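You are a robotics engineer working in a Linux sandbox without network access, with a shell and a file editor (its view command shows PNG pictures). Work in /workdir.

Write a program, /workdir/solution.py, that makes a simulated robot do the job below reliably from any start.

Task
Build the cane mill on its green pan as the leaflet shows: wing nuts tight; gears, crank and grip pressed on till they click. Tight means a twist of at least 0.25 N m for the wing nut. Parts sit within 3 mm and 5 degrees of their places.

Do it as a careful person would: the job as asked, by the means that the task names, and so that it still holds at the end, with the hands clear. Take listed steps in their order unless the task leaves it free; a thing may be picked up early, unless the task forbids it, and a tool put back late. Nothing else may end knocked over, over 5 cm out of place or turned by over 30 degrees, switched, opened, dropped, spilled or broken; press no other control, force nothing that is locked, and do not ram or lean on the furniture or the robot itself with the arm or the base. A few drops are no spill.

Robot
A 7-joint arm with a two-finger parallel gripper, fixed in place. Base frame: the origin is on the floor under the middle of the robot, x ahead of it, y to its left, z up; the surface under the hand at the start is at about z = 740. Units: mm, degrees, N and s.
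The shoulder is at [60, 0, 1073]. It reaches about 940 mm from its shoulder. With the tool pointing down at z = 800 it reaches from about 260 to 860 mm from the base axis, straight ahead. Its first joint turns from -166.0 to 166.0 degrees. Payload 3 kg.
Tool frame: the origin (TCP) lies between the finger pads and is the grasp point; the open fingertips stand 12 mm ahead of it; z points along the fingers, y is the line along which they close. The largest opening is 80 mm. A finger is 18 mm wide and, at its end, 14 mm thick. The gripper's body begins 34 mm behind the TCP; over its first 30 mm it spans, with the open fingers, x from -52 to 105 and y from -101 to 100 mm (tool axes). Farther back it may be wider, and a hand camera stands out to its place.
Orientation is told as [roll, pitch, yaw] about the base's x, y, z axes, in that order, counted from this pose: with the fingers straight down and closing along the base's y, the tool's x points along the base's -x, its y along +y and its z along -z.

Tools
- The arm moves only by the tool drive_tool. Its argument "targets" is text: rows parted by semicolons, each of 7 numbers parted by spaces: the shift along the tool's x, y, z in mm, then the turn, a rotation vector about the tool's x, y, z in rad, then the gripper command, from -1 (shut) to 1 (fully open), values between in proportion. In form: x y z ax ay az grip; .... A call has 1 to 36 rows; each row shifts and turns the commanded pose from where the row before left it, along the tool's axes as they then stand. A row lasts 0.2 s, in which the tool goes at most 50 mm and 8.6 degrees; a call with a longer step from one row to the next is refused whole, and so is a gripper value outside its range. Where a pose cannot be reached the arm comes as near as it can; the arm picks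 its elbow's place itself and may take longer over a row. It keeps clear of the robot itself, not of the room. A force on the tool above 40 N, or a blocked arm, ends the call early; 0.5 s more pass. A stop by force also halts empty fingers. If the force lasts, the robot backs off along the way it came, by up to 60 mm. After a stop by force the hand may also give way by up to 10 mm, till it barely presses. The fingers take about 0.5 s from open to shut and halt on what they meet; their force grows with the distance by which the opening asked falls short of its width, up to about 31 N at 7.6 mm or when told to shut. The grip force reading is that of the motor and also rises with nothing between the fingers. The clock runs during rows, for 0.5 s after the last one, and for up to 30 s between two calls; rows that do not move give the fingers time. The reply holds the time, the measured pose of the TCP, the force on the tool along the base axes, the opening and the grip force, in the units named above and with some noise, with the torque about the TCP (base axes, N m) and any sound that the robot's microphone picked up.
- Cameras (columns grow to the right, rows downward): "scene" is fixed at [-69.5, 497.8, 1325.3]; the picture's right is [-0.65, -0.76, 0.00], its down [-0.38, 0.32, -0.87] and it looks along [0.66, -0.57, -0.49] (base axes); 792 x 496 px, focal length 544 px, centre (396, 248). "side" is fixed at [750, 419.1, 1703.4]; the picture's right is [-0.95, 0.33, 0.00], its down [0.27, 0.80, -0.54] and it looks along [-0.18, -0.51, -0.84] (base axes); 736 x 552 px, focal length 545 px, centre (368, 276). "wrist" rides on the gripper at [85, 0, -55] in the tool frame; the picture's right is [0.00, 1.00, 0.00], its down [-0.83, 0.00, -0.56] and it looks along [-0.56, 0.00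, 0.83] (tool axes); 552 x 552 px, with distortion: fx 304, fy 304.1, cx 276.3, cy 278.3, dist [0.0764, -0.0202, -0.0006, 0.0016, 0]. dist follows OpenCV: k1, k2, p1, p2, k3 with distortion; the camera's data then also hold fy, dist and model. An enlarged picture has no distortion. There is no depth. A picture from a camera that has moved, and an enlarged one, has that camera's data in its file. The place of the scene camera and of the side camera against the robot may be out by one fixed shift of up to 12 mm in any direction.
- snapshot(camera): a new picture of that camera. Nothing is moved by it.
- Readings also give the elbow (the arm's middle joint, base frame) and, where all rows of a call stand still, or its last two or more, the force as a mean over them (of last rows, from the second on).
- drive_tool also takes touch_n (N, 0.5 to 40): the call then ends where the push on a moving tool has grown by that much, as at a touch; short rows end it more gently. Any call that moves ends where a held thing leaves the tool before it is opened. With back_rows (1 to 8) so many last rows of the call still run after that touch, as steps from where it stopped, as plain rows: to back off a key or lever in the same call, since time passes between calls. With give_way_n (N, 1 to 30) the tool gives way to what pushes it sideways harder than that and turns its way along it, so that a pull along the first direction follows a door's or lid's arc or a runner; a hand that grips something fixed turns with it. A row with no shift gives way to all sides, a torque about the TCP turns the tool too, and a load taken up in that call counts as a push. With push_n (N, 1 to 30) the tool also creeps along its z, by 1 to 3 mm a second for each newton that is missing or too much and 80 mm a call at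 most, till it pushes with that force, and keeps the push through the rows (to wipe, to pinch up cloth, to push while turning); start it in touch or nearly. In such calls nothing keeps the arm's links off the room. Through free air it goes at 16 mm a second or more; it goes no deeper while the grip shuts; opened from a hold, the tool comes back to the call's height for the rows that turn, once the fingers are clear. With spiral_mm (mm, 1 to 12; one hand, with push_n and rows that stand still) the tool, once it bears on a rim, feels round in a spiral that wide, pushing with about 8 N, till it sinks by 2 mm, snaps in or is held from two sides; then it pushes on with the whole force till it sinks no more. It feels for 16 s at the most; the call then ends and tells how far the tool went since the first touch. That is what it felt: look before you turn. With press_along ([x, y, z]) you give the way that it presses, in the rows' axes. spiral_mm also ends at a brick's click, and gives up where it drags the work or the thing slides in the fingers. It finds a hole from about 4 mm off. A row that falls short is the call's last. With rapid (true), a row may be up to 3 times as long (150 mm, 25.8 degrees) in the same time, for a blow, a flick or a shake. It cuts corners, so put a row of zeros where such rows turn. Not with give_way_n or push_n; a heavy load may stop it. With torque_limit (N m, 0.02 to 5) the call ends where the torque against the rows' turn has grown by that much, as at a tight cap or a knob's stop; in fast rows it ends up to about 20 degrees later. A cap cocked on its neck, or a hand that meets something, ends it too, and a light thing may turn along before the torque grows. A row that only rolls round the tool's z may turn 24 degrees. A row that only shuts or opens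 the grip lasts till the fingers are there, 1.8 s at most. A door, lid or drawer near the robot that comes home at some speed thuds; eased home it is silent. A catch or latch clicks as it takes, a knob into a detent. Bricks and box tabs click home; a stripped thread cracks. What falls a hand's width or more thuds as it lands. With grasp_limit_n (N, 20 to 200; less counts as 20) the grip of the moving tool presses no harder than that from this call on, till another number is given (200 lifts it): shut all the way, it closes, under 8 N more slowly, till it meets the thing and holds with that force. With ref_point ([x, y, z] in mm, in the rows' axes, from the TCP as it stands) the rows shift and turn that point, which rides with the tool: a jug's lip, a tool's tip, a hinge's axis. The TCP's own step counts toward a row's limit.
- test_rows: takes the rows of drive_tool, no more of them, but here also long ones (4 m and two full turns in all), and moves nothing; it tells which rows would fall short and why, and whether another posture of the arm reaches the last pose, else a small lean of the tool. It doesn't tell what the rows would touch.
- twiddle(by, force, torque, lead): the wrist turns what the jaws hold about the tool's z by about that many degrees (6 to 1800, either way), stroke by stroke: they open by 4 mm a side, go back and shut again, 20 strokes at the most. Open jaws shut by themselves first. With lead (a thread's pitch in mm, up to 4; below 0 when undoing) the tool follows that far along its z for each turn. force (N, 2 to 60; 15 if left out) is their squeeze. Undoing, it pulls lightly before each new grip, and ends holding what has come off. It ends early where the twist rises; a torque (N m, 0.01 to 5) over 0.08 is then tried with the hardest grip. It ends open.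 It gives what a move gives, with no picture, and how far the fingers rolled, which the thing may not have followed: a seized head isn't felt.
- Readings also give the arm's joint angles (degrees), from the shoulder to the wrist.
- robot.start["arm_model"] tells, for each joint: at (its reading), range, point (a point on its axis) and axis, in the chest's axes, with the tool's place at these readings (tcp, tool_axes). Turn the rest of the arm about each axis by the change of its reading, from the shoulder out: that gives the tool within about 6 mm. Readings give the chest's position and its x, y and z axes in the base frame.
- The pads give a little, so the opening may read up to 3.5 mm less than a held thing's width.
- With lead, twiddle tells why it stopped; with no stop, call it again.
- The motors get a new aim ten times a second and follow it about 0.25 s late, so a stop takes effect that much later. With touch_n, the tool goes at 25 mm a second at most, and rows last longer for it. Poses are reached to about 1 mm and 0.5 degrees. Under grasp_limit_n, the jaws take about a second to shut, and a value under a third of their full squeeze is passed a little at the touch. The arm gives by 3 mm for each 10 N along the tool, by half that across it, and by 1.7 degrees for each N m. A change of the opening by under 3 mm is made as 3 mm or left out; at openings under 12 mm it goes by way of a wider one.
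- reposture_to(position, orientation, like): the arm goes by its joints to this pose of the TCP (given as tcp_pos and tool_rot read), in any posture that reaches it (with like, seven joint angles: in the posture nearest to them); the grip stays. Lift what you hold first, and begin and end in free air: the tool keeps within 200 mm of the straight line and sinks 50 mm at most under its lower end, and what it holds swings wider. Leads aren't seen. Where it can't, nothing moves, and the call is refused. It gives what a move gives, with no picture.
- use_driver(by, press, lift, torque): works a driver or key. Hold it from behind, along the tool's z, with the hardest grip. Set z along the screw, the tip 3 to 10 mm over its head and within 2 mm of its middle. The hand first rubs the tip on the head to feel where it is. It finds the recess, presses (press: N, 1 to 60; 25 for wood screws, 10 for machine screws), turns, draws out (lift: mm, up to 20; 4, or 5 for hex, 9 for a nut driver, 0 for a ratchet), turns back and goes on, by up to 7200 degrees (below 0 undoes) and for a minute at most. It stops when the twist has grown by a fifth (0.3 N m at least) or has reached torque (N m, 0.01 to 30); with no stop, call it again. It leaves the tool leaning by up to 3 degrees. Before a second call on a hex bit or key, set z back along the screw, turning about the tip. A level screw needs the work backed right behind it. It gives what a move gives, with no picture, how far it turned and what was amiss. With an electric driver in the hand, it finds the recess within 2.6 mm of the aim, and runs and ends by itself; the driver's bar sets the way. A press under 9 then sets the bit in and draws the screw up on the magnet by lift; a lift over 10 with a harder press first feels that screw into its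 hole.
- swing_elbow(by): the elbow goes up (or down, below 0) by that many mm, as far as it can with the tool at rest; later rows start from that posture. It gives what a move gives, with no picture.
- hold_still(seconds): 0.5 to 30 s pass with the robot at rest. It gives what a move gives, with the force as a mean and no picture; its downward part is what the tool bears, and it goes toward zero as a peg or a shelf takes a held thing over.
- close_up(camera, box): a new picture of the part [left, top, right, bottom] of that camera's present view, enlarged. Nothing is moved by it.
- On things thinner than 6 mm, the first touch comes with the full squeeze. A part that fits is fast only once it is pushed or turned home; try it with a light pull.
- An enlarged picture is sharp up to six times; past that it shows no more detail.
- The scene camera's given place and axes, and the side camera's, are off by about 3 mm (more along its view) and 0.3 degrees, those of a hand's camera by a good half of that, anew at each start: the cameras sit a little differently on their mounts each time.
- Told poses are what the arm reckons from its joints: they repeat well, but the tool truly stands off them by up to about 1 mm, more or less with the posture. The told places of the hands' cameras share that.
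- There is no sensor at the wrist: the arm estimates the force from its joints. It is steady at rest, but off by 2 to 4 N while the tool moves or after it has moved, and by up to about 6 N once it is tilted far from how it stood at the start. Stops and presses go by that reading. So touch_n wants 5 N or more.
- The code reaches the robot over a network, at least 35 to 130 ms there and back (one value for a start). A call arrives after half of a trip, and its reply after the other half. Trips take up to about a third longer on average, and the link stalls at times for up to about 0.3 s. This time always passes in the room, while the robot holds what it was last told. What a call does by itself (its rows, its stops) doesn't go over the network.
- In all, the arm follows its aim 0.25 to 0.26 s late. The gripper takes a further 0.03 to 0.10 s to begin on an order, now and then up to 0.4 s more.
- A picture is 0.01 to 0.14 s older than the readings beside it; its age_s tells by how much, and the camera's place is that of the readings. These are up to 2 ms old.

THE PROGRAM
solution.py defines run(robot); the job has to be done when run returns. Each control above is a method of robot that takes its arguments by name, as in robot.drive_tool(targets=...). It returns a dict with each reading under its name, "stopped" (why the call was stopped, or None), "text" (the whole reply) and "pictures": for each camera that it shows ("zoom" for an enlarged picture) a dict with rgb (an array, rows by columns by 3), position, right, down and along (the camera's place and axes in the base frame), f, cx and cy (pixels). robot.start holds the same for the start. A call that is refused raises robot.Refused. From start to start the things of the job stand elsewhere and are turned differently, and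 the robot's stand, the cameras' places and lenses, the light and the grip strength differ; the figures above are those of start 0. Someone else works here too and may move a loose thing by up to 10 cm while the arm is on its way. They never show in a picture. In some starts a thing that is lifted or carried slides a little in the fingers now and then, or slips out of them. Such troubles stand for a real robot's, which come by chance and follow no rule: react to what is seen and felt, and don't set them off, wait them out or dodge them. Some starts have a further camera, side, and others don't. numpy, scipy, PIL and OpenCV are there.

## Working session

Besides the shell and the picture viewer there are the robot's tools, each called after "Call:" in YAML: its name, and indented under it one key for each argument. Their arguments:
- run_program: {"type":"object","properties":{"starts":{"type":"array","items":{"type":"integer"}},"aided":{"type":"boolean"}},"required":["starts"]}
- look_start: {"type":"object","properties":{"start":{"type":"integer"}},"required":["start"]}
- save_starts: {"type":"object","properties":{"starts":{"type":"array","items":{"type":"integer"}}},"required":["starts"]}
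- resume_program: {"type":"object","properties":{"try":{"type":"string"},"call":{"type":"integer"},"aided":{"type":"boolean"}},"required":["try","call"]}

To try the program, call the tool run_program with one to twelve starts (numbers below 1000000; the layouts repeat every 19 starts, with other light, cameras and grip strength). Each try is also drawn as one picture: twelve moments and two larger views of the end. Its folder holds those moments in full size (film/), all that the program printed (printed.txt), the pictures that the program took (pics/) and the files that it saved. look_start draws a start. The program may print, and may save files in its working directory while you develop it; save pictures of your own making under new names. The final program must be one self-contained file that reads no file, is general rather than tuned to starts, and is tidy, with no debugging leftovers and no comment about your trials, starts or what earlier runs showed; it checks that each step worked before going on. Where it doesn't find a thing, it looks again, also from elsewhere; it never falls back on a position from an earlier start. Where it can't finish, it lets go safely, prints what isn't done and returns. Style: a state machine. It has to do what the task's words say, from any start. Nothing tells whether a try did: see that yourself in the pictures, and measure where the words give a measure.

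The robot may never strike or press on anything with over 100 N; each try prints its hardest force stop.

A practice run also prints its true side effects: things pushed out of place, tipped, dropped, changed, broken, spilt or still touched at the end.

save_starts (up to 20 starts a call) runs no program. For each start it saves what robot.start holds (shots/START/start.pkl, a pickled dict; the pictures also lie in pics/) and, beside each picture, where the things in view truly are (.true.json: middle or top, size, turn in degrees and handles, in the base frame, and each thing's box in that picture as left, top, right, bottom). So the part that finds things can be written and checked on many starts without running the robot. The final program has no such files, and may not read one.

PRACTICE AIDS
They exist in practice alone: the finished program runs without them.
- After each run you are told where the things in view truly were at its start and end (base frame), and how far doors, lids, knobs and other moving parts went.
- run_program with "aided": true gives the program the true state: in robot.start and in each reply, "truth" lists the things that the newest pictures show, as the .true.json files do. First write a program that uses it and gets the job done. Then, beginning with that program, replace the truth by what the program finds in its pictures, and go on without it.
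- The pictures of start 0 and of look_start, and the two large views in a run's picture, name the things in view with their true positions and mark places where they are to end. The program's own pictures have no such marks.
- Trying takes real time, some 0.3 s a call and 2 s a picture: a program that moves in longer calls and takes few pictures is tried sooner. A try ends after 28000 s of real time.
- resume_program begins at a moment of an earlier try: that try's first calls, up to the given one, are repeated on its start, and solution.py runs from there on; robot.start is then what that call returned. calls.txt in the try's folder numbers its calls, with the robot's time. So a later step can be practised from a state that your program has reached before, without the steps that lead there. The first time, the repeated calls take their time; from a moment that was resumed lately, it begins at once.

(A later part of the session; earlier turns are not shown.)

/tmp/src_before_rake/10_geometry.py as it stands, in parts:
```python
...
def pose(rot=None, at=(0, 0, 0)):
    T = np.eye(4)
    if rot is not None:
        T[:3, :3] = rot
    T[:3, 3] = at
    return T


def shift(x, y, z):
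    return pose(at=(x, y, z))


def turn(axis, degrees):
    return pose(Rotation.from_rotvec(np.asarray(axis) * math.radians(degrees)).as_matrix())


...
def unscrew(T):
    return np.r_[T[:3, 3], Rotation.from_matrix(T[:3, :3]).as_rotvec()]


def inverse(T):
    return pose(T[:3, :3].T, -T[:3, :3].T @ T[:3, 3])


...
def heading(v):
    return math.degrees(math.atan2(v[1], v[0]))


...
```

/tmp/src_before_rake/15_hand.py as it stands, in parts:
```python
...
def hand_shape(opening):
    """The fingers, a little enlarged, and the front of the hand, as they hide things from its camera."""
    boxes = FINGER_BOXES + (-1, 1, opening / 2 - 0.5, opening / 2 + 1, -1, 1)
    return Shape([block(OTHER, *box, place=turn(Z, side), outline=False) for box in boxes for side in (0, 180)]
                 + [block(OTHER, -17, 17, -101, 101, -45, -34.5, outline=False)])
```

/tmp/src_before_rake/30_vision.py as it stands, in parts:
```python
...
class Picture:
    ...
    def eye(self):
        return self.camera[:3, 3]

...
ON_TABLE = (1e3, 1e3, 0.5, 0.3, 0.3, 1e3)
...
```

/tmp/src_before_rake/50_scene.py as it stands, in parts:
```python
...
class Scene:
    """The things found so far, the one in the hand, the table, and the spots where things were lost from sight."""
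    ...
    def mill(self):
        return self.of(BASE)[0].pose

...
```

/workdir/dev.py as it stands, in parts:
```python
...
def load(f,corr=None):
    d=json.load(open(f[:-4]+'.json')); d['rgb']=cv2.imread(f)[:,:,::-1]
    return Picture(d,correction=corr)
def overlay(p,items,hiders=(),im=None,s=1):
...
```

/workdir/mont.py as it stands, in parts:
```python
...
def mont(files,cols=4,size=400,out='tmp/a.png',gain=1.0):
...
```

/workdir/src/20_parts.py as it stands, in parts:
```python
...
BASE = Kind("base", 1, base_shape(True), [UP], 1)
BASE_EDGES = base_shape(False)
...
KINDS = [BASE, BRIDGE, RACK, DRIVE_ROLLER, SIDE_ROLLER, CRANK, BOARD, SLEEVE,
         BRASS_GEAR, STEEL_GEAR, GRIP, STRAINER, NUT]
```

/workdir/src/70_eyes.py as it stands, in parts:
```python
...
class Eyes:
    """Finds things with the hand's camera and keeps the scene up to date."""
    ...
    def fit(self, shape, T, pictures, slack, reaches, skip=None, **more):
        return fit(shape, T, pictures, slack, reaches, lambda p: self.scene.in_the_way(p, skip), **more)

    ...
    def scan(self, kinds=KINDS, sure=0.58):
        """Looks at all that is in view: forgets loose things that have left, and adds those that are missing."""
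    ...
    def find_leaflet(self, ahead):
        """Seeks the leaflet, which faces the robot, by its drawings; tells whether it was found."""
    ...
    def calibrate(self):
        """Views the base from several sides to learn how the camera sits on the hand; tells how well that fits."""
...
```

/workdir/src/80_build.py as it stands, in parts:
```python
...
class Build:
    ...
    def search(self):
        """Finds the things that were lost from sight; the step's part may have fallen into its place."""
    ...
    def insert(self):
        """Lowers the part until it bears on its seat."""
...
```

View /workdir/runs/050_start166/film.png

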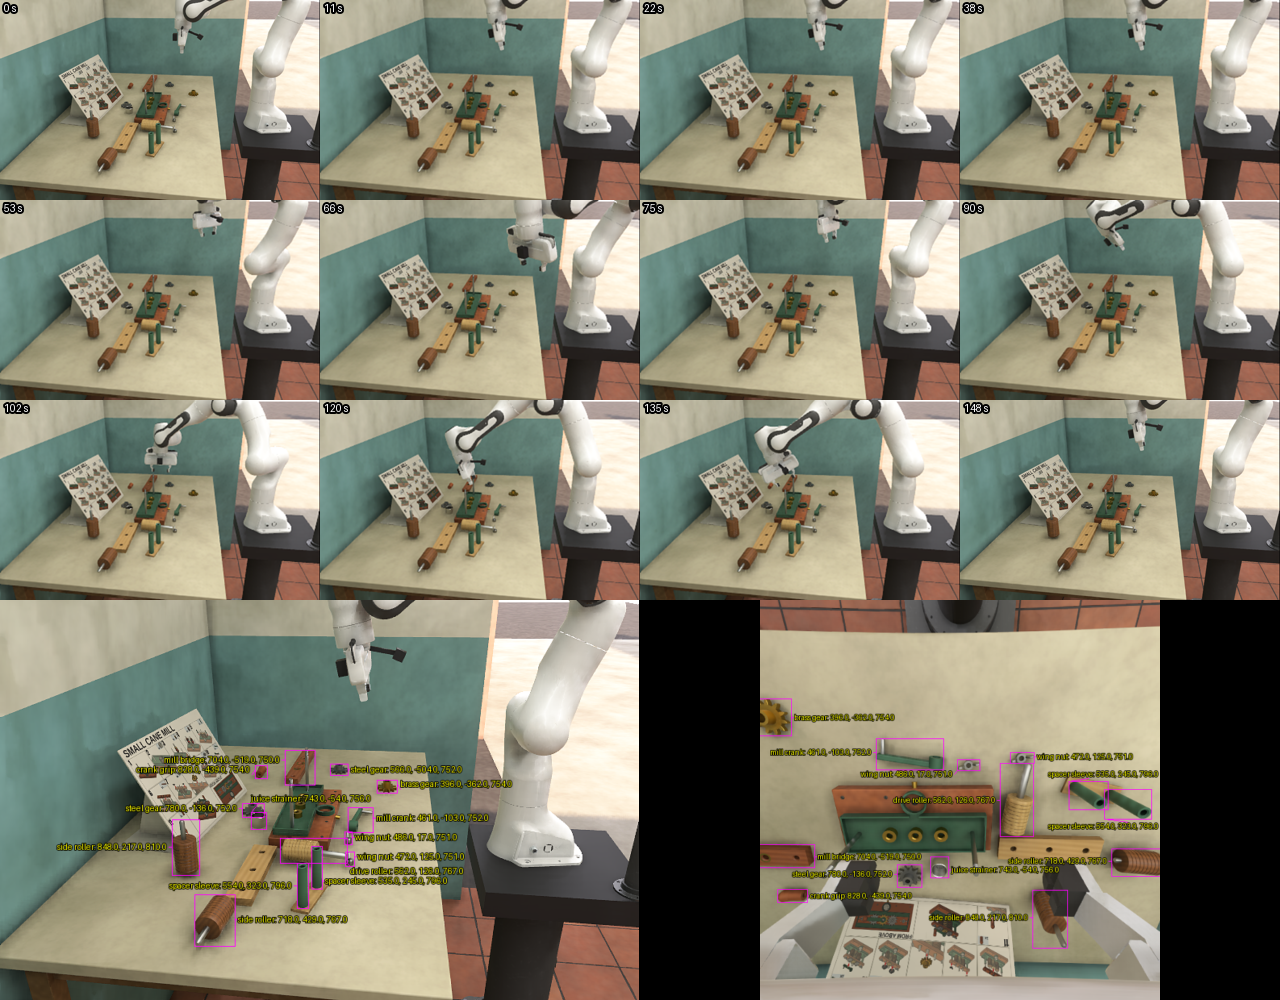

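```bash
cd /workdir && ./build.sh exp/devlog.py exp/full.py && sed -n '/def recognise/,/def search/p' src/70_eyes.py; sed -n 1,45p src/70_eyes.py; cat src/35_finding.py | sed -n 1,135p
```

```text
    def recognise(self, sighting, patch, kinds, sure):
        """The thing, of one of the kinds, that a patch of colour belongs to."""
        scene, picture = self.scene, sighting.picture
        guesses = [(kind, T) for kind in kinds for T in sighting.guesses(kind, patch, scene.floor)]
        if not guesses or not picture.shows(patch, 2).all():
            return None
        close = self.arm.photo(np.vstack([carry(T, kind.shape.corners) for kind, T in guesses]))
        detail = self.sighting(close)

        def judge(kind, T, reach):
            slack = (1e3, 1e3, 5, 0.3, 0.3, 1e3) if kind is SLEEVE else ON_TABLE
            T, edges = self.fit(kind.shape, T, [close], slack, (reach, reach / 2 + 0.5, 1.7))
            return edges + 0.5 * detail.match(kind, T) - 0.08 * (T[2, 2] < -0.5), edges, kind, T

        def best(found):
            return max(found, key=lambda f: f[0])

        def turned(kind, T, yaw):
            return about(carry(T, kind.shape.solids[0].corners.mean(0)), turn(Z, yaw)) @ T

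        found = [judge(kind, T, max(5.0, kind.shape.radius / 12)) for kind, T in guesses]
        _, _, kind, T = best(found)
        for yaws in ((0, 8, -8), (180,)):
            others = [judge(kind, turned(kind, T, yaw), 4) for yaw in yaws]
            found += others + [judge(kind, near, 2.5) for near in nudged(best(others)[3], 3)]
        if 0.6 < best(found)[0] and best(found)[1] < CLEARLY + 0.08:
            found += [judge(kind, near, 3) for kind, T in guesses if kind is best(found)[2]
                      for yaw in (-3.5, 0, 3.5) for near in nudged(turned(kind, T, yaw), 3)]
        merit, edges, kind, T = best(found)
        shown = detail.share(kind.shape.solids[0], T)
        log("  recognise", kind.name, merit, edges, carry(T, kind.shape.middle).round(), shown)
        sure = 0.3 if kind is BASE else sure
        whole = shown > ((0.75 if edges > SURELY else 0.9) if kind.shape.radius > 100 else 0.4 if edges > 0.7 else 0.7)
        if edges < sure - 0.05 or merit < sure + 0.35 or not whole:
            return None
        thing = Thing(kind, T)
        thing.picture = close
        return thing

    def search(self, kinds):


# ---------------------------------------------------------------- looking

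FOUND = 0.45
CLEARLY = 0.62
SURELY = 0.8
AS_SEEN = (20, 20, 1, 1, 1, 20)
IN_MILL = (4, 4, 3, 2, 2, 6)
ON_THREAD = (2, 2, 3, 1, 1, 20)
IN_FINGERS = (4, 1, 4, 0.8, 6, 4)
SIX_WAYS = np.vstack([np.eye(3), -np.eye(3)])


def better(found, other):
    """Of two fits, each a pose and its agreement, the other one only if it is clearly better."""
    return other if other[1] > found[1] + 0.04 else found


class Eyes:
    """Finds things with the hand's camera and keeps the scene up to date."""

    def __init__(self, arm, scene, planner):
        self.arm, self.scene, self.planner = arm, scene, planner
        self.tint, self.doubts = None, []

    def sighting(self, picture, skip=None):
        if not self.scene.of(BASE):
            self.tint = commonest_tint(picture)
        return Sighting(picture, self.tint, self.scene.in_the_way(picture, skip))

    def fit(self, shape, T, pictures, slack, reaches, skip=None, **more):
        return fit(shape, T, pictures, slack, reaches, lambda p: self.scene.in_the_way(p, skip), **more)

    def view(self, targets, distance, **wishes):
        """Takes the camera to where it sees the targets; tells whether it got there."""
        place = self.planner.viewpoint(np.reshape(targets, (-1, 3)), distance, **wishes)
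        return place is not None and self.planner.travel(*place)

    def station(self, azimuth, radius, height, pitch):
        """Takes the camera high over the table, looking away from the robot; tells whether it got there."""
        eye = carry(turn(Z, azimuth), (radius, 0, self.scene.floor + height))
        tool = tool_pose((0, 0, 0), azimuth, pitch)
        tool = pose(at=eye - (tool @ self.arm.mount)[:3, 3]) @ tool
        postures, strain = self.arm.kinematics.solve(tool)


# ---------------------------------------------------------------- telling things by their colour

def chroma(rgb):
    """Logarithms of red over green, blue over green, and green."""
    r, g, b = np.log(cv2.GaussianBlur(rgb.astype(np.float32), (0, 0), 1.0) + 4).transpose(2, 0, 1)
    return r - g, b - g, g


def commonest_tint(picture):
    """The muted colour that fills most of the picture beside the hand."""
    free = picture.silhouette(hand_shape(round(picture.opening)), picture.tool) == 0
    a, b, _ = chroma(picture.rgb)
    counts, reds, blues = np.histogram2d(a[free], b[free], 60, ((-0.25, 0.35), (-0.48, 0.12)))
    i, j = np.unravel_index(cv2.GaussianBlur(counts, (0, 0), 2).argmax(), counts.shape)
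    return table_tint(picture, (reds[i], blues[j]))


def table_tint(picture, tint):
    """The colour of the table in this picture, sought near the given one."""
    a, b, _ = chroma(picture.rgb[::3, ::3])
    near = (np.abs(a - tint[0]) < 0.042) & (np.abs(b - tint[1]) < 0.06)
    return (np.median(a[near]), np.median(b[near])) if near.mean() > 0.1 else tint


def colours(picture, tint):
    """The material that each pixel shows. Steel mirrors the table, so fine detail counts as steel too."""
    tint = table_tint(picture, tint)
    a, b, light = chroma(picture.rgb)
    a, b = a - tint[0], b - tint[1]
    detail = np.abs(light - cv2.GaussianBlur(light, (0, 0), 2.5 * math.sqrt(picture.f / 320)))
    dark = light < np.percentile(light[::4, ::4], 80) - 1.1
    return np.select([a < -0.13, (a > 0.12) & (a > 0.03 - 0.7 * b), (a > 0.08) & (a > -0.42 * b) & (b < -0.13),
                      b < -0.33, (b > 0.07) | (detail > 0.06) | dark],
                     [GREEN, RED, PALE, BRASS, GREY], TABLE).astype(np.uint8)


def grown(mask, pixels):
    size = 2 * int(round(pixels)) + 1
    return cv2.dilate(mask.astype(np.uint8), cv2.getStructuringElement(cv2.MORPH_ELLIPSE, (size, size))) > 0


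class Sighting:
    """A picture sorted into materials, without what known things cover."""

    def __init__(self, picture, tint, known):
        self.picture = picture
        self.labels = colours(picture, tint)
        self.covered = np.zeros(self.labels.shape, bool)
        for shape, T in known:
            self.cover(shape, T)

    def cover(self, shape, T):
        distance = np.linalg.norm(carry(T, shape.middle) - self.picture.eye)
        margin = min(3.5 * self.picture.f / distance, self.picture.f / 80)
        self.covered |= grown(self.picture.silhouette(shape, T), margin)

    def table_outline(self):
        """Corners, in the picture, of the largest stretch of bare table."""
        bare = cv2.morphologyEx((self.labels == TABLE).astype(np.uint8), cv2.MORPH_OPEN, np.ones((9, 9), np.uint8))
        outlines = cv2.findContours(bare, cv2.RETR_EXTERNAL, cv2.CHAIN_APPROX_SIMPLE)[0]
        wide = [o for o in outlines if cv2.contourArea(o) > 0.15 * max(map(cv2.contourArea, outlines))]
        return cv2.convexHull(np.vstack(wide)) if wide else None

    def patches(self, colour, within):
        """Pixels of each patch of this colour that no known thing explains, the largest first."""
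        mask = (self.labels == colour) & ~self.covered & within
        if colour == GREY:
            mask &= ~grown(np.isin(self.labels, (RED, PALE, GREEN, BRASS)), 2)
            mask &= grown(~grown(~grown(mask, 1), 4), 8)
        count, parts = cv2.connectedComponents(grown(mask, self.picture.f / 130).astype(np.uint8))
        found = []
        for index in range(1, count):
            pixels = np.argwhere((parts == index) & mask)[:, ::-1]
            distance = np.linalg.norm(self.picture.ground(pixels.mean(0), TABLE_Z) - self.picture.eye)
            if len(pixels) * (distance / self.picture.f) ** 2 > (70 if colour == GREY else 200):
                found.append(pixels)
        return sorted(found, key=len, reverse=True)

    def share(self, solid, T):
        """How much of the solid lies in the picture and is not covered."""
        pixels = self.picture.project(carry(T, solid.skin(6)))
        columns, rows = pixels[self.picture.shows(pixels)].astype(int).T
        return np.sum(~self.covered[rows, columns]) / len(pixels)

    def _votes(self, colour):
        """What each pixel says for a thing of this colour being over it, and against one ending beside it."""
        same = (self.labels == colour) & ~self.covered
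        bare = (self.labels == TABLE) & ~self.covered
        return np.where(same, 1, np.where(bare, 0 if colour == GREY else -1, 0.2)).astype(np.float32), same

    def match(self, kind, T):
        """How well the colours agree with the thing at T (1 at best)."""
        inside = self.picture.silhouette(kind.shape, T, kind.colour) > 0
        seen = inside & ~self.covered
        if seen.sum() < max(20, 0.3 * inside.sum()):
            return 0.0
        votes, same = self._votes(kind.colour)
        whole, width = self.picture.silhouette(kind.shape, T), math.sqrt(inside.sum()) / 12
        halo = grown(whole, 2 * width + 2) & ~grown(whole, width)
        return float(votes[seen].mean() - 0.6 * same[halo].sum() / (halo.sum() + 1))

    def guesses(self, kind, patch, floor):
        """Poses of the kind, lying at the height floor, that lay its colour over the patch."""
        picture, shape = self.picture, kind.shape
        distance = np.linalg.norm(picture.ground(patch.mean(0), floor) - picture.eye)
        shrink = min(1.0, distance / picture.f / max(shape.radius / 25, 1.5))
        pad = int(2.2 * shape.radius * picture.f / distance * shrink) + 4
        votes, same = (cv2.copyMakeBorder(cv2.resize(m.astype(np.float32), None, fx=shrink, fy=shrink,
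                                                     interpolation=cv2.INTER_AREA), *[pad] * 4, cv2.BORDER_CONSTANT)
                       for m in self._votes(kind.colour))
        solids = [s for s in shape.solids if s.colour == kind.colour]
        spots = np.round((patch + 0.5) * shrink - 0.5).astype(int) + pad
        low, high = spots.min(0) - pad // 5, spots.max(0) + pad // 5
        window = np.s_[max(low[1] - pad, 0):high[1] + pad + 1, max(low[0] - pad, 0):high[0] + pad + 1]
        corner = np.maximum(low - pad, 0)
        found = []
        for rest in kind.rests:
            anchor = carry(rest, solids[0].corners.mean(0))
            foot = picture.ground(patch.mean(0), floor + anchor[2])
            scored = []
            for yaw in kind.yaws(rest):
                T = pose(at=foot) @ turn(Z, yaw) @ pose(at=-anchor) @ rest
                inside = np.zeros((2 * pad + 1, 2 * pad + 1), np.uint8)
                for solid in solids:
                    pixels = (picture.project(carry(T, solid.corners)) - patch.mean(0)) * shrink + pad
                    cv2.fillConvexPoly(inside, cv2.convexHull((pixels * 8).astype(np.int32)), 1, shift=3)
                halo = grown(inside, 3) & ~grown(inside, 1)
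                score = (cv2.matchTemplate(votes[window], inside / np.float32(inside.sum() + 1), cv2.TM_CCORR)
                         - 0.6 * cv2.matchTemplate(same[window], halo / np.float32(halo.sum() + 1), cv2.TM_CCORR))
                _, best, _, where = cv2.minMaxLoc(score)
                moved = picture.ground((corner + where + 0.5) / shrink - 0.5, foot[2]) - foot
                scored.append((best, pose(at=moved) @ T))
            peaks = [s for i, s in enumerate(scored)
```

Call:
run_program:
  starts: [166]
  aided: true

```text
start 166: the program ran to its end; ended at 1071 s after 751 calls; force stops 0; side effects: none; picture: runs/051_start166/film.png
truly, at the start (base frame, mm): side roller middle [718.0, 429.0, 767.0], turned 175.0 degrees; side roller middle [848.0, 217.0, 810.0], turned 19.0 degrees; drive roller middle [562.0, 126.0, 767.0], turned 82.0 degrees; spacer sleeve middle [554.0, 323.0, 796.0], turned -104.0 degrees; spacer sleeve middle [535.0, 245.0, 796.0], turned -104.0 degrees; mill bridge middle [704.0, -519.0, 750.0], turned -92.0 degrees; juice strainer middle [743.0, -54.0, 756.0], turned -6.0 degrees; wing nut middle [486.0, 17.0, 751.0], turned -79.0 degrees; wing nut middle [472.0, 125.0, 751.0], turned -77.0 degrees; brass gear middle [396.0, -362.0, 754.0], turned -25.0 degrees; steel gear middle [780.0, -136.0, 752.0], turned 99.0 degrees; steel gear middle [566.0, -504.0, 752.0], turned 110.0 degrees; mill crank middle [461.0, -103.0, 752.0], turned -98.0 degrees; crank grip middle [828.0, -439.0, 754.0], turned 89.0 degrees
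truly, at the end (base frame, mm): side roller middle [632.0, -44.0, 852.0], turned -161.0 degrees; side roller middle [632.0, -156.0, 852.0], turned 146.0 degrees; drive roller middle [632.0, -100.0, 865.0], turned 21.0 degrees; spacer sleeve middle [632.0, -225.0, 828.0], turned -129.0 degrees; spacer sleeve middle [632.0, 25.0, 828.0], turned 55.0 degrees; mill bridge middle [632.0, -100.0, 886.0], turned -90.0 degrees; juice strainer middle [561.0, -100.0, 786.0], turned -12.0 degrees; wing nut middle [632.0, 25.0, 907.0], turned -96.0 degrees; wing nut middle [632.0, -225.0, 907.0], turned -5.0 degrees; brass gear middle [632.0, -100.0, 911.0], turned 38.0 degrees; steel gear middle [633.0, -156.0, 910.0], turned 11.0 degrees; steel gear middle [631.0, -44.0, 910.0], turned 174.0 degrees; mill crank middle [633.0, -154.0, 947.0], turned -89.0 degrees; crank grip middle [633.0, -211.0, 967.0], turned -97.0 degrees
Done.
```

```bash
cd /workdir && head -12 runs/051_start166/log.txt; grep calibrated runs/051_start166/log.txt; cat dev.py | head -60; cat /tmp/c.py; cat runs/050_start166/pics/002_zoom.json; head -5 runs/050_start166/calls.txt; sed -n 135,142p src/35_finding.py; grep -h "recognise base" runs/04[3-8]*/log.txt | awk '{print $5,$6}' | sort -n | head -20 | tr '\n' ';'
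```

```text
[0 0s] STATE find_mill 
[3 2s]   recognise base 0.94 0.51 [608. -99. 827.] 1.0
[3 2s] STATE survey 
[5 5s]   leaflet 0.36 [863.9 -74.8 739.8] -96.72 0.36 0.07
[8 8s]   recognise sleeve 1.35 0.92 [554. 325. 791.] 1.0
[9 8s]   recognise crank 1.2 0.75 [ 460. -102.  752.] 1.0
[10 8s]   recognise sleeve 1.4 0.93 [535. 247. 791.] 0.99
[11 8s]   recognise side roller 1.12 0.67 [843. 216. 810.] 0.52
[12 8s]   recognise grip 1.02 0.53 [ 824. -432.  754.] 0.28
[13 8s]   recognise drive roller 1.12 0.71 [560. 126. 767.] 1.0
[14 8s]   recognise roller rack 1.25 0.78 [689. 211. 749.] 0.94
[15 8s]   recognise peg board 1.24 0.77 [543. 284. 754.] 0.47
[46 69s] calibrated [ 0.1 -0.6 -2.3 -2.9 -0.7 -0.6] [631.7 -99.7 739.1]
"""dev helpers: load src modules into one namespace, draw overlays"""
import glob,json,pickle,sys,time
exec(compile(''.join(open(f).read() for f in sorted(glob.glob('/workdir/src/*.py'))+['/workdir/exp/devlog.py']),'solution_src','exec'))
from mont import mont
np.set_printoptions(precision=2,suppress=True,linewidth=180)
def load(f,corr=None):
    d=json.load(open(f[:-4]+'.json')); d['rgb']=cv2.imread(f)[:,:,::-1]
    return Picture(d,correction=corr)
def overlay(p,items,hiders=(),im=None,s=1):
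    if im is None: im=cv2.resize(p.rgb[:,:,::-1].copy(),None,fx=s,fy=s,interpolation=cv2.INTER_CUBIC)
    for shape,T in items:
        t=Trace(p,shape,T,1.5,hiders,most=2000)
        if not len(t.index): continue
        e,w=t.misfit(T,0.8)
        for q,ww in zip(t.pixels,w):
            q=(q+.5)*s-.5
            cv2.circle(im,(int(q[0]*8),int(q[1]*8)),8,(0,255,0) if ww>.4 else (255,0,255),-1,cv2.LINE_AA,3)
    return im
def paramfit(build,params,free,obs,iters=(3,2,1.5,1,1),fixcam=False,corr=np.eye(4),slack=None):
    """obs: list of [pictures, T]; fits shape params, poses and camera correction"""
    params=dict(params); obs=[list(o) for o in obs]; n=len(free); N=n+6+6*len(obs)
    T0=[o[1] for o in obs]
    for reach in iters:
        shape=build(**params); ds=[]
        for k in free:
            s2=build(**{**params,k:params[k]+1e-3})
            ds.append((s2.points-shape.points)/1e-3 if s2.points.shape==shape.points.shape else 0*shape.points)
            if s2.points.shape!=shape.points.shape: print('topology',k)
        H=np.eye(N)*1e-2; g=np.zeros(N)
        for i,(pics,T) in enumerate(obs):
            o=n+6+6*i
            if slack is not None:
                w=1/(np.array(slack)*np.repeat([1,np.pi/180],3))**2; H[o:o+6,o:o+6]+=np.diag(w)
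                g[o:o+6]+=w*np.r_[T[:3,3]-T0[i][:3,3],unscrew(T@inverse(T0[i]))[3:]]
            for p in pics:
                p.camera=p.told@corr
                t=Trace(p,shape,T,reach,most=1500)
                if not len(t.index): continue
                e,w=t.misfit(T,reach*.4); push=t.gradient(T); W=carry(T,t.points)
                J=np.zeros((len(e),N))
                for j,d in enumerate(ds): J[:,j]=np.sum(push*(d[t.index]@T[:3,:3].T),1)
                if not fixcam: J[:,n:n+3]=-push@p.camera[:3,:3]; J[:,n+3:n+6]=-np.cross(W-p.eye,push)@p.camera[:3,:3]
                J[:,o:o+3]=push; J[:,o+3:o+6]=np.cross(W-T[:3,3],push)
                H+=J.T@(J*w[:,None]); g+=J.T@(e*w)
        x=-np.linalg.solve(H,g)
        for j,k in enumerate(free): params[k]+=x[j]
        corr=corr@screw(x[n:n+6])
        for i,ob in enumerate(obs): ob[1]=about(ob[1][:3,3],screw(x[n+6+6*i:n+12+6*i]))@ob[1]
    for pics,T in obs:
        for p in pics: p.camera=p.told@corr
    return params,obs,corr
def log(*a): print(*[round(float(x),2) if isinstance(x,(float,np.floating)) else x for x in a])
def rundir(n,s): return glob.glob(f'/workdir/runs/{n:03d}_*{s}')[0] if isinstance(s,str) else f'/workdir/runs/{n:03d}_start{s}'
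def pic(run,call,corr=None):
    calls=[int(l.split()[1]) for l in open(run+'/replies.txt') if l.startswith('==') and 'close_up' in l]
    files=sorted(glob.glob(run+'/pics/*_zoom.png'),key=lambda f:int(f.split('/')[-1].split('_')[0]))
    calls=calls[-len(files):]
    return load(files[calls.index(call)],corr)
KIND={k.name:k for k in KINDS}

import sys; sys.path.insert(0,'/workdir')
from dev import *
NAMES={'side roller':SIDE_ROLLER,'drive roller':DRIVE_ROLLER,'spacer sleeve':SLEEVE,'mill bridge':BRIDGE,'juice strainer':STRAINER,'wing nut':NUT,'brass gear':BRASS_GEAR,'steel gear':STEEL_GEAR,'mill crank':CRANK,'crank grip':GRIP,'peg board':BOARD,'roller rack':RACK}
def data(n): return pickle.load(open(f'runs/00{8 if n<10 else 9}_start{n}/out.pkl','rb'))
STARTS=[n for n in range(19) if n!=5]
def truthfit(t,p):
    k=NAMES[t['name']]; c=t['centre']; lying=t['tilt']>45
    rests=[k.rests[0]] if not lying else (k.rests[1:3] if k is CRANK else [k.rests[1]])
    yaws=[t['yaw']] if not lying else [t['yaw']+a for a in (0,90,180,270)]
    if not lying and k.fold==11: yaws=[t['yaw']+a for a in (0,8,16,24)]
    z=748 if k is SLEEVE else 740
    if lying and k is not CRANK: yaws=range(0,360,20)
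    return max((fit(k.shape,shift(c[0],c[1],z)@turn(Z,y)@R,[p],ON_TABLE,(5,3,1.5)) for R in rests for y in yaws),key=lambda a:a[1])
def chroma(rgb):
    f=cv2.GaussianBlur(rgb.astype(np.float32),(0,0),1.2)+4
    l=np.log(f); return np.dstack([l[...,0]-l[...,1],l[...,2]-l[...,1],l[...,1]])
if __name__=='__main__':
  res={}; S={}
  for n in STARTS:
    truth,out=data(n)
    w=[o for o in out if o[0]=='wide'][2]; c=chroma(w[1]['rgb']); tint=np.median(c[70:230,100:450].reshape(-1,3),0)
    line=[]
    for tag,z,tool,t in out:
        if tag!='zoom': continue
        p=Picture(z); T,sc=truthfit(t,p); k=NAMES[t['name']]; res[n,t['name'],tuple(t['centre'])]=(T,sc)
        line.append('%s %.2f'%(k.name[:8],sc))
        if sc<.55: continue
        c=chroma(p.rgb)-tint
        m=cv2.erode(p.silhouette(k.shape,T,k.colour),np.ones((7,7),np.uint8))>0
        S.setdefault(k.name,[]).append(c[m][::37])
        m2=cv2.dilate(p.silhouette(k.shape,T),np.ones((61,61),np.uint8))-cv2.dilate(p.silhouette(k.shape,T),np.ones((11,11),np.uint8))>0
        S.setdefault('table',[]).append(c[m2][::301])
    print(n,tint,min(line,key=lambda s:s[-4:]),np.round(np.mean([float(s[-4:]) for s in line]),2))
  pickle.dump((res,S),open('tmp/col.pkl','wb'))
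  ims=[]
  for name,v in S.items():
    v=np.vstack(v); H,_,_=np.histogram2d(v[:,1],v[:,0],bins=(150,150),range=((-2,1),(-1.5,1.5)))
    im=cv2.applyColorMap((255*(H/H.max())**.35).astype(np.uint8),cv2.COLORMAP_INFERNO); im=cv2.resize(im,(450,450),interpolation=cv2.INTER_NEAREST)
    for g in np.arange(-2,1.6,.5):
        cv2.line(im,(int((g+1.5)*150),0),(int((g+1.5)*150),450),(90,90,90) if g else (0,200,0),1); cv2.line(im,(0,int((g+2)*150)),(450,int((g+2)*150)),(90,90,90) if g else (0,200,0),1)
    cv2.putText(im,name,(5,20),0,.7,(255,255,255),2); ims.append(im)
    print(name,np.percentile(v,[10,50,90],axis=0).T.round(2).tolist())
  mont(ims,5,380)
{"position": [380.6, -0.2, 1210.2], "right": [0.0014, 1.0, 0.0002], "down": [0.9269, -0.0014, 0.3753], "along": [0.3753, -0.0003, -0.9269], "f": 318.0, "cx": 277.2, "cy": 277.7, "age_s": 0.124}1 1.6 s drive_tool
2 1.7 s close_up
3 1.9 s close_up
4 5.3 s drive_tool
5 5.3 s close_up
            peaks = [s for i, s in enumerate(scored)
                     if s[0] >= max(scored[i - 1][0], scored[(i + 1) % len(scored)][0]) or kind.colour == GREY]
            found += [(score, rank, T) for rank, (score, T) in enumerate(sorted(peaks, key=lambda s: -s[0]))]
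        found.sort(key=lambda s: -s[0])
        return [T for i, (score, rank, T) in enumerate(found)
                if (i < 8 or rank < 3) and score > max(0.2, found[0][0] - 0.25)]


0.08 0.05;0.37 0.03;0.85 0.42;0.87 0.46;0.88 0.47;0.91 0.49;0.94 0.51;0.95 0.53;0.98 0.55;1.01 0.58;1.06 0.63;1.06 0.65;1.07 0.65;1.09 0.66;1.09 0.67;1.1 0.68;1.1 0.68;1.1 0.68;1.1 0.68;1.11 0.69;
```

```bash
cd /workdir && cat > /tmp/b1.py <<'E'
import sys; sys.path.insert(0,'/tmp')
from c import *
import types
def withtool(f):
    p=load(f); 
    w=json.load(open(f.rsplit('/',1)[0]+'/000_wrist.json'))
    return p
run='runs/050_start166'
st=pickle.load(open(sorted(glob.glob('runs/051_start166/states/*'))[0],'rb'))
mount=st['arm']['mount']
def P(n):
    p=load(f'{run}/pics/{n:03d}_zoom.png'); p.tool=p.told@inverse(mount); p.opening=80; return p
class FakeArm:
    def __init__(s,pics): s.pics=list(pics); s.correction=np.eye(4)
    def photo(s,points=None): return s.pics.pop(0)
wide,close=P(2),P(3)
sc=Scene(); e=Eyes(FakeArm([wide,close]),sc,None)
e.scan([BASE])
T=sc.mill; print(T[:3,3],heading(T[:,0]))
true=shift(632,-100,740)@turn(Z,-90)
print(fit(BASE.shape,true,[close],ON_TABLE,(5,3,1.7),lambda p:[(hand_shape(80),p.tool)]))
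mont([overlay(close,[(BASE.shape,T)]),overlay(P(76),[(BASE.shape,T)]),overlay(P(80),[(BASE.shape,T)]),overlay(P(77),[(BASE.shape,T)])],2,600)
E
python3 /tmp/b1.py; cat mont.py
```

```text
  recognise base 0.89 0.47 [608. -99. 828.] 1.0
[629.8  -99.1  739.71] -89.94826732960877
(array([[  0.  ,   1.  ,   0.  , 629.91],
       [ -1.  ,   0.  ,   0.  , -99.03],
       [  0.  ,  -0.  ,   1.  , 739.77],
       [  0.  ,   0.  ,   0.  ,   1.  ]]), 0.4661771903217532)
import cv2,sys,glob,numpy as np
def mont(files,cols=4,size=400,out='tmp/a.png',gain=1.0):
    ims=[]
    for f in files:
        im=cv2.imread(f) if isinstance(f,str) else f
        h,w=im.shape[:2]; s=size/max(h,w)
        im=cv2.resize(im,(int(round(w*s)),int(round(h*s))),interpolation=cv2.INTER_AREA if s<1 else cv2.INTER_CUBIC)
        im=np.clip(im*gain,0,255).astype(np.uint8)
        if isinstance(f,str): cv2.putText(im,f.split('/')[-1][:-4],(4,16),0,.5,(0,0,255),1)
        ims.append(im)
    H=max(i.shape[0] for i in ims); W=max(i.shape[1] for i in ims)
    ims=[cv2.copyMakeBorder(i,0,H-i.shape[0],0,W-i.shape[1],0) for i in ims]
    while len(ims)%cols: ims.append(np.zeros_like(ims[0]))
    cv2.imwrite(out,np.vstack([np.hstack(ims[k:k+cols]) for k in range(0,len(ims),cols)]))
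if __name__=='__main__':
    mont(sys.argv[3:],int(sys.argv[1]),int(sys.argv[2]))
```

View /workdir/tmp/a.png

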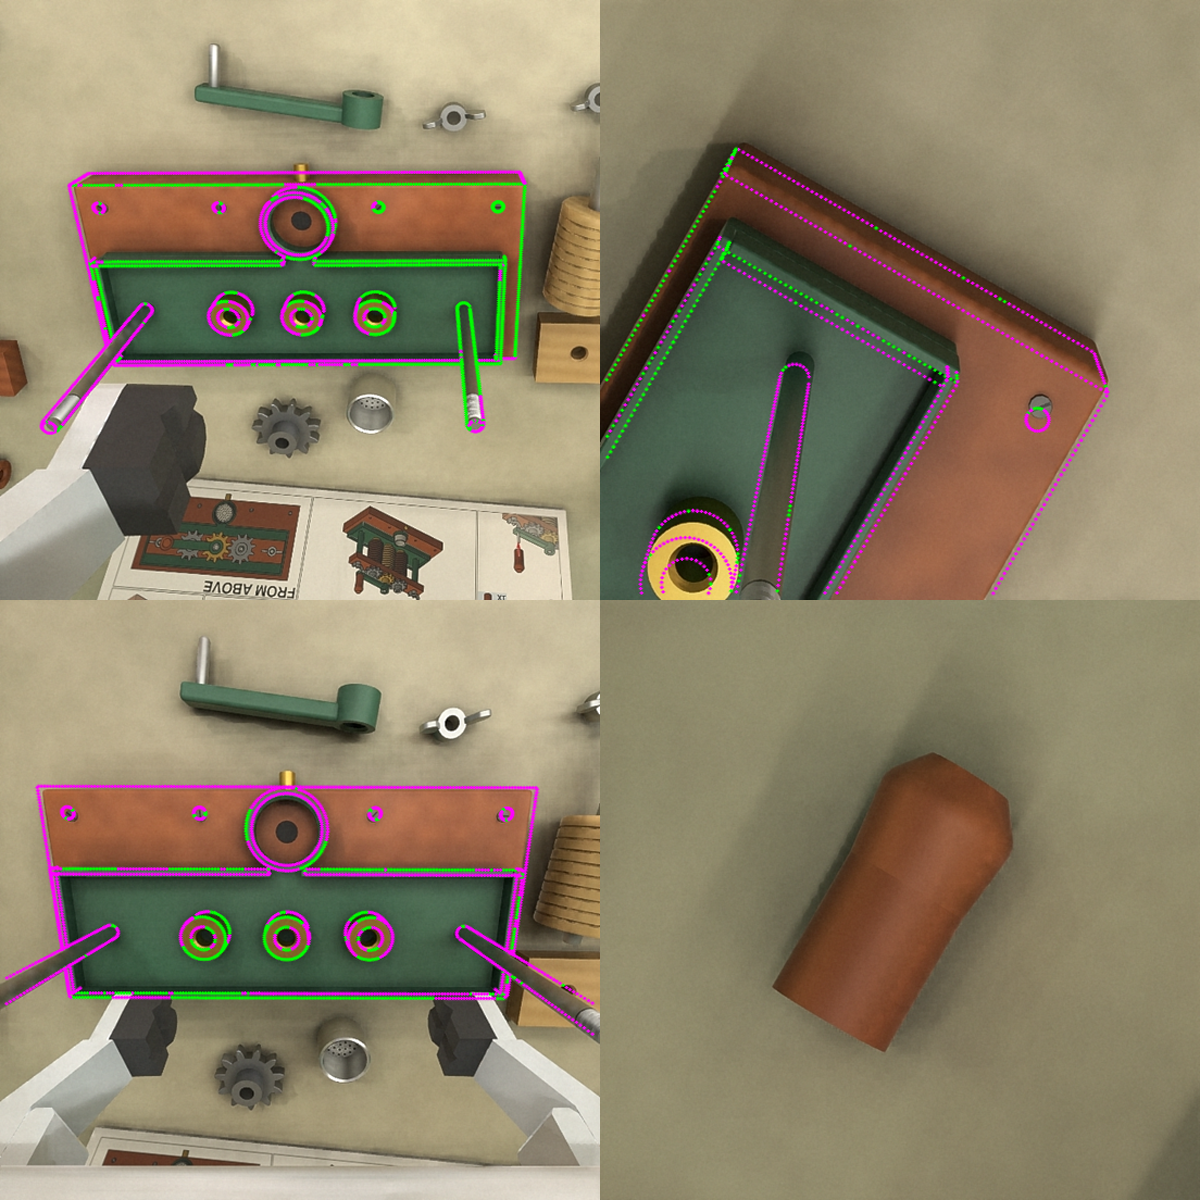

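```bash
cd /workdir && cat > /tmp/b2.py <<'E'
import sys; sys.path.insert(0,'/tmp')
from c import *
run='runs/050_start166'
st=pickle.load(open(sorted(glob.glob('runs/051_start166/states/*'))[0],'rb'))
mount=st['arm']['mount']
def P(n,corr=None):
    p=load(f'{run}/pics/{n:03d}_zoom.png',corr); p.tool=p.told@inverse(mount); p.opening=80; return p
class FakeArm:
    def __init__(s,pics): s.pics=list(pics); s.correction=np.eye(4)
    def photo(s,points=None): return P(s.pics.pop(0),s.correction)
sc=Scene(); a=FakeArm([2,3,80,82,84,87,89,91,94,96,98,101]); e=Eyes(a,sc,None)
e.scan([BASE]); e.view=lambda *a,**k:True
for i in range(2):
    s=e.calibrate(); print(s,unscrew(a.correction)*(1,1,1,573,573,573),sc.mill[:3,3],heading(sc.mill[:,0]))
mont([overlay(P(n,a.correction),[(BASE_EDGES,sc.mill)]) for n in (91,94,96,98,101)],3,420)
E
python3 /tmp/b2.py; grep -h calibrated runs/04[3-8]*/log.txt runs/051*/log.txt | sed 's/.*calibrated//' | head -70
```

```text
  recognise base 0.89 0.47 [608. -99. 828.] 1.0
0.6257356662820732 [-0.51 -0.25 -4.06 -2.61  0.42 -0.73] [631.25 -99.91 740.73] -89.77422247931716
0.6745241575550457 [ 0.14 -0.76 -3.05 -2.3  -1.46  0.  ] [ 630.74 -100.45  739.58] -89.89523983444039
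 [-1.  -2.   0.3  1.1 -1.2 -0.2] [632.   49.6 739.5]
 [-0.6 -0.  -2.3  1.   1.6 -0.9] [583.2  99.8 740.4]
 [-1.8 -0.   0.6 -1.6  0.1 -0.3] [631.8 -99.  738.8]
 [-2.   0.2 -1.5 -3.5  1.7  0.2] [582.  -99.6 741.4]
 [-0.7 -0.8  0.1 -0.8  0.8 -0.5] [482.2 482.6 739.5]
 [-0.3 -0.1 -2.4 -1.3 -0.1  0.3] [582.1   0.1 740. ]
 [ 0.5 -0.5 -2.3  0.9  0.3  0.2] [ 581.8 -199.8  739.6]
 [ 0.5 -1.4  0.7  1.9 -1.2 -0. ] [632.8 -99.8 740.1]
 [-0.2 -0.9  1.  -2.8  0.2 -0.3] [580.9  50.9 739.4]
 [-1.6 -0.6 -4.1 -1.   1.  -0.3] [582.   -1.  739.8]
 [-0.2  1.5  1.5 -0.1 -0.8 -0.4] [631.8 100.1 739.4]
 [-0.2  1.4 -1.8 -1.2 -0.9  0.4] [633.1 100.4 740.4]
 [-0.2  1.1  2.1 -0.6 -1.1 -0.2] [582.   -0.2 739.7]
 [-3.6 -0.8  3.4 -0.2 -0.  -0.2] [581.9   0.6 739.9]
 [-1.1 -0.9  0.6  0.5 -0.2 -0.1] [582.8   0.1 741.2]
 [-1.1 -1.4 -0.9  0.9 -1.3 -0.9] [681.6  -1.  740.1]
 [-0.9  0.2  2.6 -0.1  0.4 -1. ] [732.  -50.1 740.7]
 [ 0.3  0.1  3.1 -0.7  1.3  0. ] [632.8 -50.2 740.6]
 [ 0.7 -0.8  0.2  0.  -1.  -0.1] [582.7 100.9 740.3]
 [-0.7  0.   0.7 -0.7  0.3 -0.8] [ 632.6 -100.   740. ]
 [ 1.6 -0.1  2.7  1.7  0.2 -0.2] [582.  -99.9 739.7]
 [-0.6  0.8 -1.5 -0.1  0.5 -0.2] [482.1 482.4 740.2]
 [-0.   0.1 -0.6 -0.2 -1.4 -0.3] [582.1   0.9 739.9]
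 [-0.6  1.1  2.5 -0.8 -1.1  0.6] [ 581.8 -201.3  740.5]
 [-1.4  0.2  2.6 -0.5  1.2 -1.1] [731.9 -50.3 740.7]
 [ 0.3  1.   3.7 -0.  -0.9 -0.5] [732.5 -50.1 741.1]
 [-2.2  0.5  1.2 -0.2  0.2  0.5] [731.8 -50.  740.1]
 [-0.  -1.5 -0.1 -1.   0.4 -0.8] [732.5 -50.  740.5]
 [-1.7  0.7 -1.4  1.4  0.5 -0.3] [ 631.7 -100.1  739.8]
 [ 0.6 -1.   0.4 -0.6  0.1  0.5] [582.9  50.1 740.5]
 [-2.6 -1.9  1.7 -0.4  0.1 -0.7] [582.   -0.1 740.5]
 [ 0.9  0.5  0.3  0.4 -1.7  0.3] [631.5 100.6 739.5]
 [-0.4 -0.6  1.1  0.3  1.4  0. ] [632.6  99.7 739.5]
 [ 1.9 -0.6  0.2  1.3  0.6 -0.3] [632.3  49.7 739. ]
 [ 0.6  0.3  2.3 -1.   0.1 -0.4] [582.2  -0.  740. ]
 [ 0.9 -0.4  0.4 -1.6  1.9 -0.6] [581.4  -0.4 739.3]
 [ 0.6 -0.5  1.2 -0.2 -0.  -0.6] [582.3   0.1 740.3]
 [ 1.1  0.2  0.6 -1.  -1.5  0.3] [633.1 -51.4 741.2]
 [ 1.   0.5  1.9  1.1 -0.8 -0.4] [582.2 100.  740.5]
 [-0.5  1.   0.9 -0.1 -1.9  0.5] [ 632.5 -100.   740.6]
 [-1.4 -1.2 -0.7  0.3 -1.  -0. ] [ 582.3 -100.1  739.7]
 [0.6 0.1 1.  0.8 0.3 0.2] [482.1 482.3 739.6]
 [-0.3 -0.2  1.5  0.5  0.1 -0.1] [582.2   0.2 739.3]
 [-1.  -0.7  4.9 -0.2  2.2  0.2] [ 581.8 -199.8  739.6]
 [-0.4 -0.5  2.9  0.1 -2.4  0.1] [ 631.2 -100.6  740.4]
 [ 1.4 -0.9  0.3 -0.6  0.9 -0.4] [581.6  51.2 739.5]
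 [ 0.7  0.6  5.4  0.9 -3.  -0.3] [582.4  -0.1 739.7]
 [-0.7  0.3  4.9 -0.3 -0.2 -0. ] [631.6  99.5 740.2]
 [-0.4 -1.   0.2 -1.2  0.1 -0.1] [631.7  99.3 740.2]
 [-1.  -1.  -0.4  0.7  1.2 -0.5] [631.5  49.3 740. ]
 [-0.8  0.2  4.5  0.1  0.9 -0.1] [582.1  -0.  739.9]
 [ 0.1 -0.6 -2.3 -2.9 -0.7 -0.6] [631.7 -99.7 739.1]
```

View /workdir/tmp/a.png

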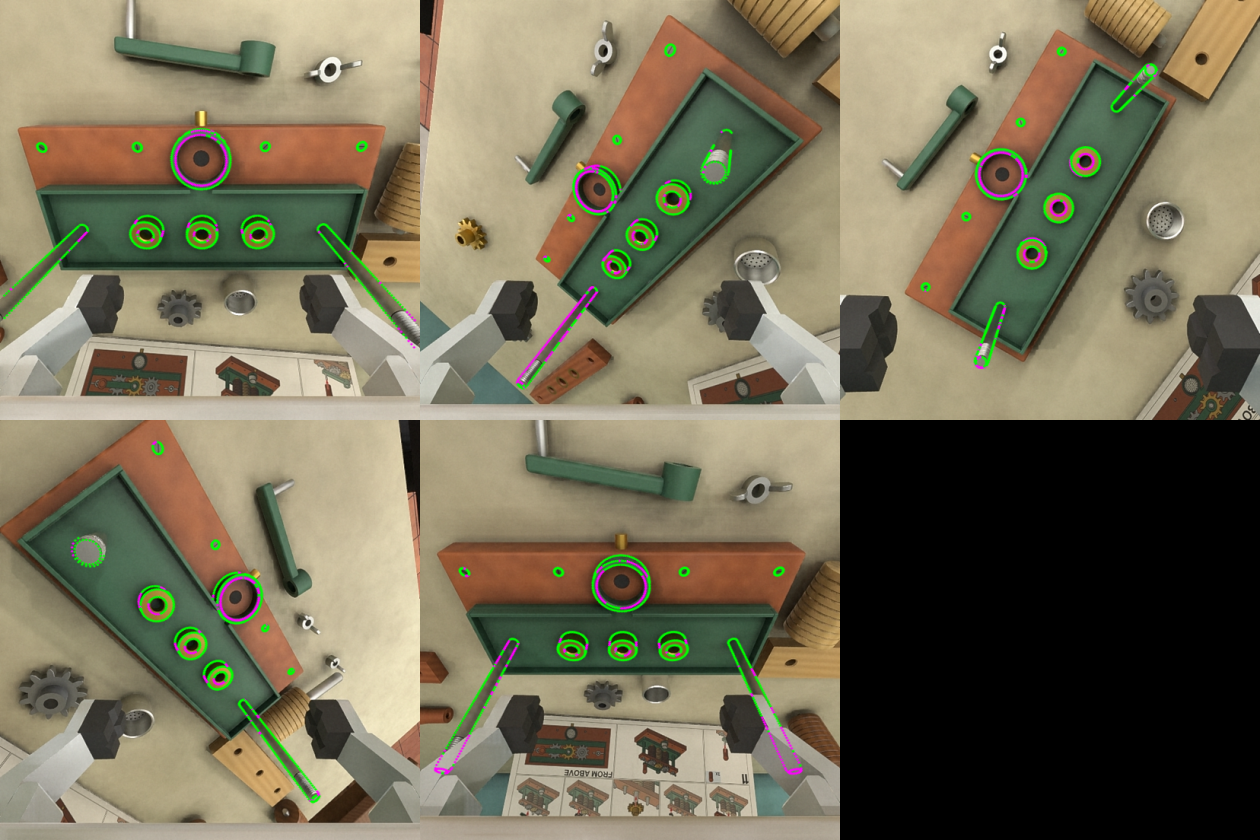

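```bash
cd /workdir && cat > /tmp/b3.py <<'E'
import sys; sys.path.insert(0,'/tmp')
from c import *
run='runs/050_start166'
st=pickle.load(open(sorted(glob.glob('runs/051_start166/states/*'))[0],'rb'))
mount=st['arm']['mount']
def P(n,corr=None):
    p=load(f'{run}/pics/{n:03d}_zoom.png',corr); p.tool=p.told@inverse(mount); p.opening=80; return p
class FakeArm:
    def __init__(s,pics): s.pics=list(pics); s.correction=np.eye(4)
    def photo(s,points=None):
        n=s.pics.pop(0); print('    pic',n,'wide' if points is None else 'close',round(P(n).f)); return P(n,s.correction)
ns=[int(f.split('/')[-1][:3]) for f in sorted(glob.glob(run+'/pics/*_zoom.png'))]
sc=Scene(); a=FakeArm(ns); e=Eyes(a,sc,None)
e.view=lambda *a,**k:True; e.station=lambda *a:True
e.scan([BASE]); e.find_leaflet(heading(sc.mill[:,1]))
e.search(KINDS)
for t in sc.things: print(t.kind.name,t.middle,heading(t.pose[:,0]))
print(a.pics)
a.pics=[80,82,84,87,89,91,94,96,98,101]
for i in range(2):
    s=e.calibrate(); print(s,unscrew(a.correction)*(1,1,1,573,573,573),sc.mill[:3,3],heading(sc.mill[:,0]))
E
python3 /tmp/b3.py 2>&1 | tr '\n' '|' | sed 's/|    pic/ pic/g' | tr '|' '\n' | cut -c1-170
```

```text
    pic 2 wide 318 pic 3 close 575
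  recognise base 0.89 0.47 [608. -99. 828.] 1.0 pic 6 wide 318
  leaflet 0.41 [866.4  -75.11 739.93] -96.62 0.41 0.07 pic 8 wide 318 pic 9 close 1021
  recognise sleeve 1.34 0.91 [554. 325. 791.] 1.0 pic 10 close 1258
  recognise crank 1.21 0.76 [ 460. -102.  753.] 1.0 pic 11 close 1832
  recognise sleeve 1.4 0.93 [535. 247. 792.] 0.99 pic 13 close 738
  recognise side roller 1.15 0.7 [843. 216. 810.] 0.47 pic 14 close 771
  recognise grip 0.95 0.47 [ 823. -432.  754.] 0.32 pic 16 close 1159
  recognise roller rack 0.0 0.0 [691. 214. 749.] 0.0 pic 17 close 708
  recognise peg board 1.06 0.62 [542. 284. 754.] 0.46 pic 18 close 977
  recognise peg board 0.0 0.0 [ 707. -438.  754.] 0.0 pic 19 close 1364
  recognise steel gear 0.0 0.0 [479. 131. 771.] 0.0 pic 20 close 1843
  recognise steel gear 1.18 0.74 [ 777. -134.  752.] 1.0 pic 22 close 1831
  recognise strainer 1.14 0.81 [739. -53. 756.] 1.0 pic 24 close 1842
  recognise steel gear 0.0 0.0 [476.  21. 771.] 0.0 pic 25 wide 1828 pic 26 close 1832
  recognise steel gear 0.0 0.0 [478.  22. 771.] 0.0 pic 28 wide 1882 pic 33 wide 318 pic 34 close 929
  recognise bridge 1.23 0.76 [ 701. -516.  749.] 0.9 pic 35 close 670
  recognise grip 0.46 0.46 [ 820. -433.  754.] 0.39 pic 36 close 902
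  recognise brass gear 0.0 0.0 [ 397. -360.  754.] 0.0 pic 37 close 1828
  recognise steel gear 0.0 0.0 [ 560. -501.  752.] 0.0 pic 39 wide 1831 pic 43 close 318
  recognise steel gear 0.0 0.0 [ 565. -502.  752.] 0.0
  doubt 5 [478.36   6.43 755.  ] pic 44 wide 607 pic 45 close 1073
  recognise side roller 0.45 0.45 [712. 430. 767.] 0.01 pic 49 close 318
  recognise roller rack 1.16 0.75 [689. 211. 749.] 0.4 pic 50 close 754
  recognise steel gear 0.0 0.0 [712. 479. 771.] 0.0 pic 51 close 842
  recognise steel gear 0.0 0.0 [679. 403. 771.] 0.0 pic 52 close 1083
  recognise wing nut 0.0 0.0 [826. 214. 751.] 0.0
  doubt 5 [496.21 131.41 755.  ] pic 56 wide 318 pic 57 close 933
  recognise side roller 1.12 0.67 [713. 429. 767.] 1.0 pic 61 close 318
  recognise drive roller 0.77 0.3 [570. 125. 822.] 0.1 pic 62 close 598
  recognise roller rack 0.0 0.0 [680. 215. 749.] 0.0 pic 63 close 591
  recognise steel gear 0.0 0.0 [492. 140. 771.] 0.0 pic 66 close 403
  recognise steel gear 0.0 0.0 [474.  28. 771.] 0.0 pic 68 close 318 pic 71 close 318 pic 74 close 318
  doubt 4 [ 395.49 -349.51  755.  ] pic 75 wide 606 pic 76 close 1050
  recognise grip 0.0 0.0 [ 824. -441.  754.] 0.0 pic 77 close 1842
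  recognise steel gear 0.0 0.0 [ 565. -506.  752.] 0.0 pic 80 close 318
  recognise steel gear 0.0 0.0 [ 716. -603.  771.] 0.0 pic 82 close 324
  recognise wing nut 0.23 0.23 [ 725. -477.  751.] 0.05 pic 84 close 525
  recognise steel gear 0.0 0.0 [ 721. -419.  771.] 0.0
  doubt 2 [528.55 269.99 755.  ] pic 87 wide 325 pic 89 close 318
  recognise roller rack 1.1 0.69 [689. 211. 749.] 0.42 pic 91 close 318
  recognise roller rack 1.12 0.69 [689. 210. 749.] 0.25 pic 94 close 325
  recognise steel gear 0.0 0.0 [485. 145. 752.] 0.0 pic 96 close 525
  recognise steel gear 0.0 0.0 [867. 165. 752.] 0.0 pic 98 close 324
  recognise wing nut 0.98 0.55 [485.  15. 751.] 1.0 pic 101 close 318
  recognise wing nut 0.32 0.32 [482. -80. 750.] 0.41
Traceback (most recent call last):
  File "/tmp/b3.py", line 16, in <module>
    e.search(KINDS)
    ~~~~~~~~^^^^^^^
  File "solution_src", line 1957, in search
  File "solution_src", line 1805, in settle_doubts
  File "solution_src", line 1788, in scan
  File "solution_src", line 1906, in recognise
  File "/tmp/b3.py", line 11, in photo
    n=s.pics.pop(0); print('    pic',n,'wide' if points is None else 'close',round(P(n).f)); return P(n,s.correction)
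IndexError: pop from empty list
```

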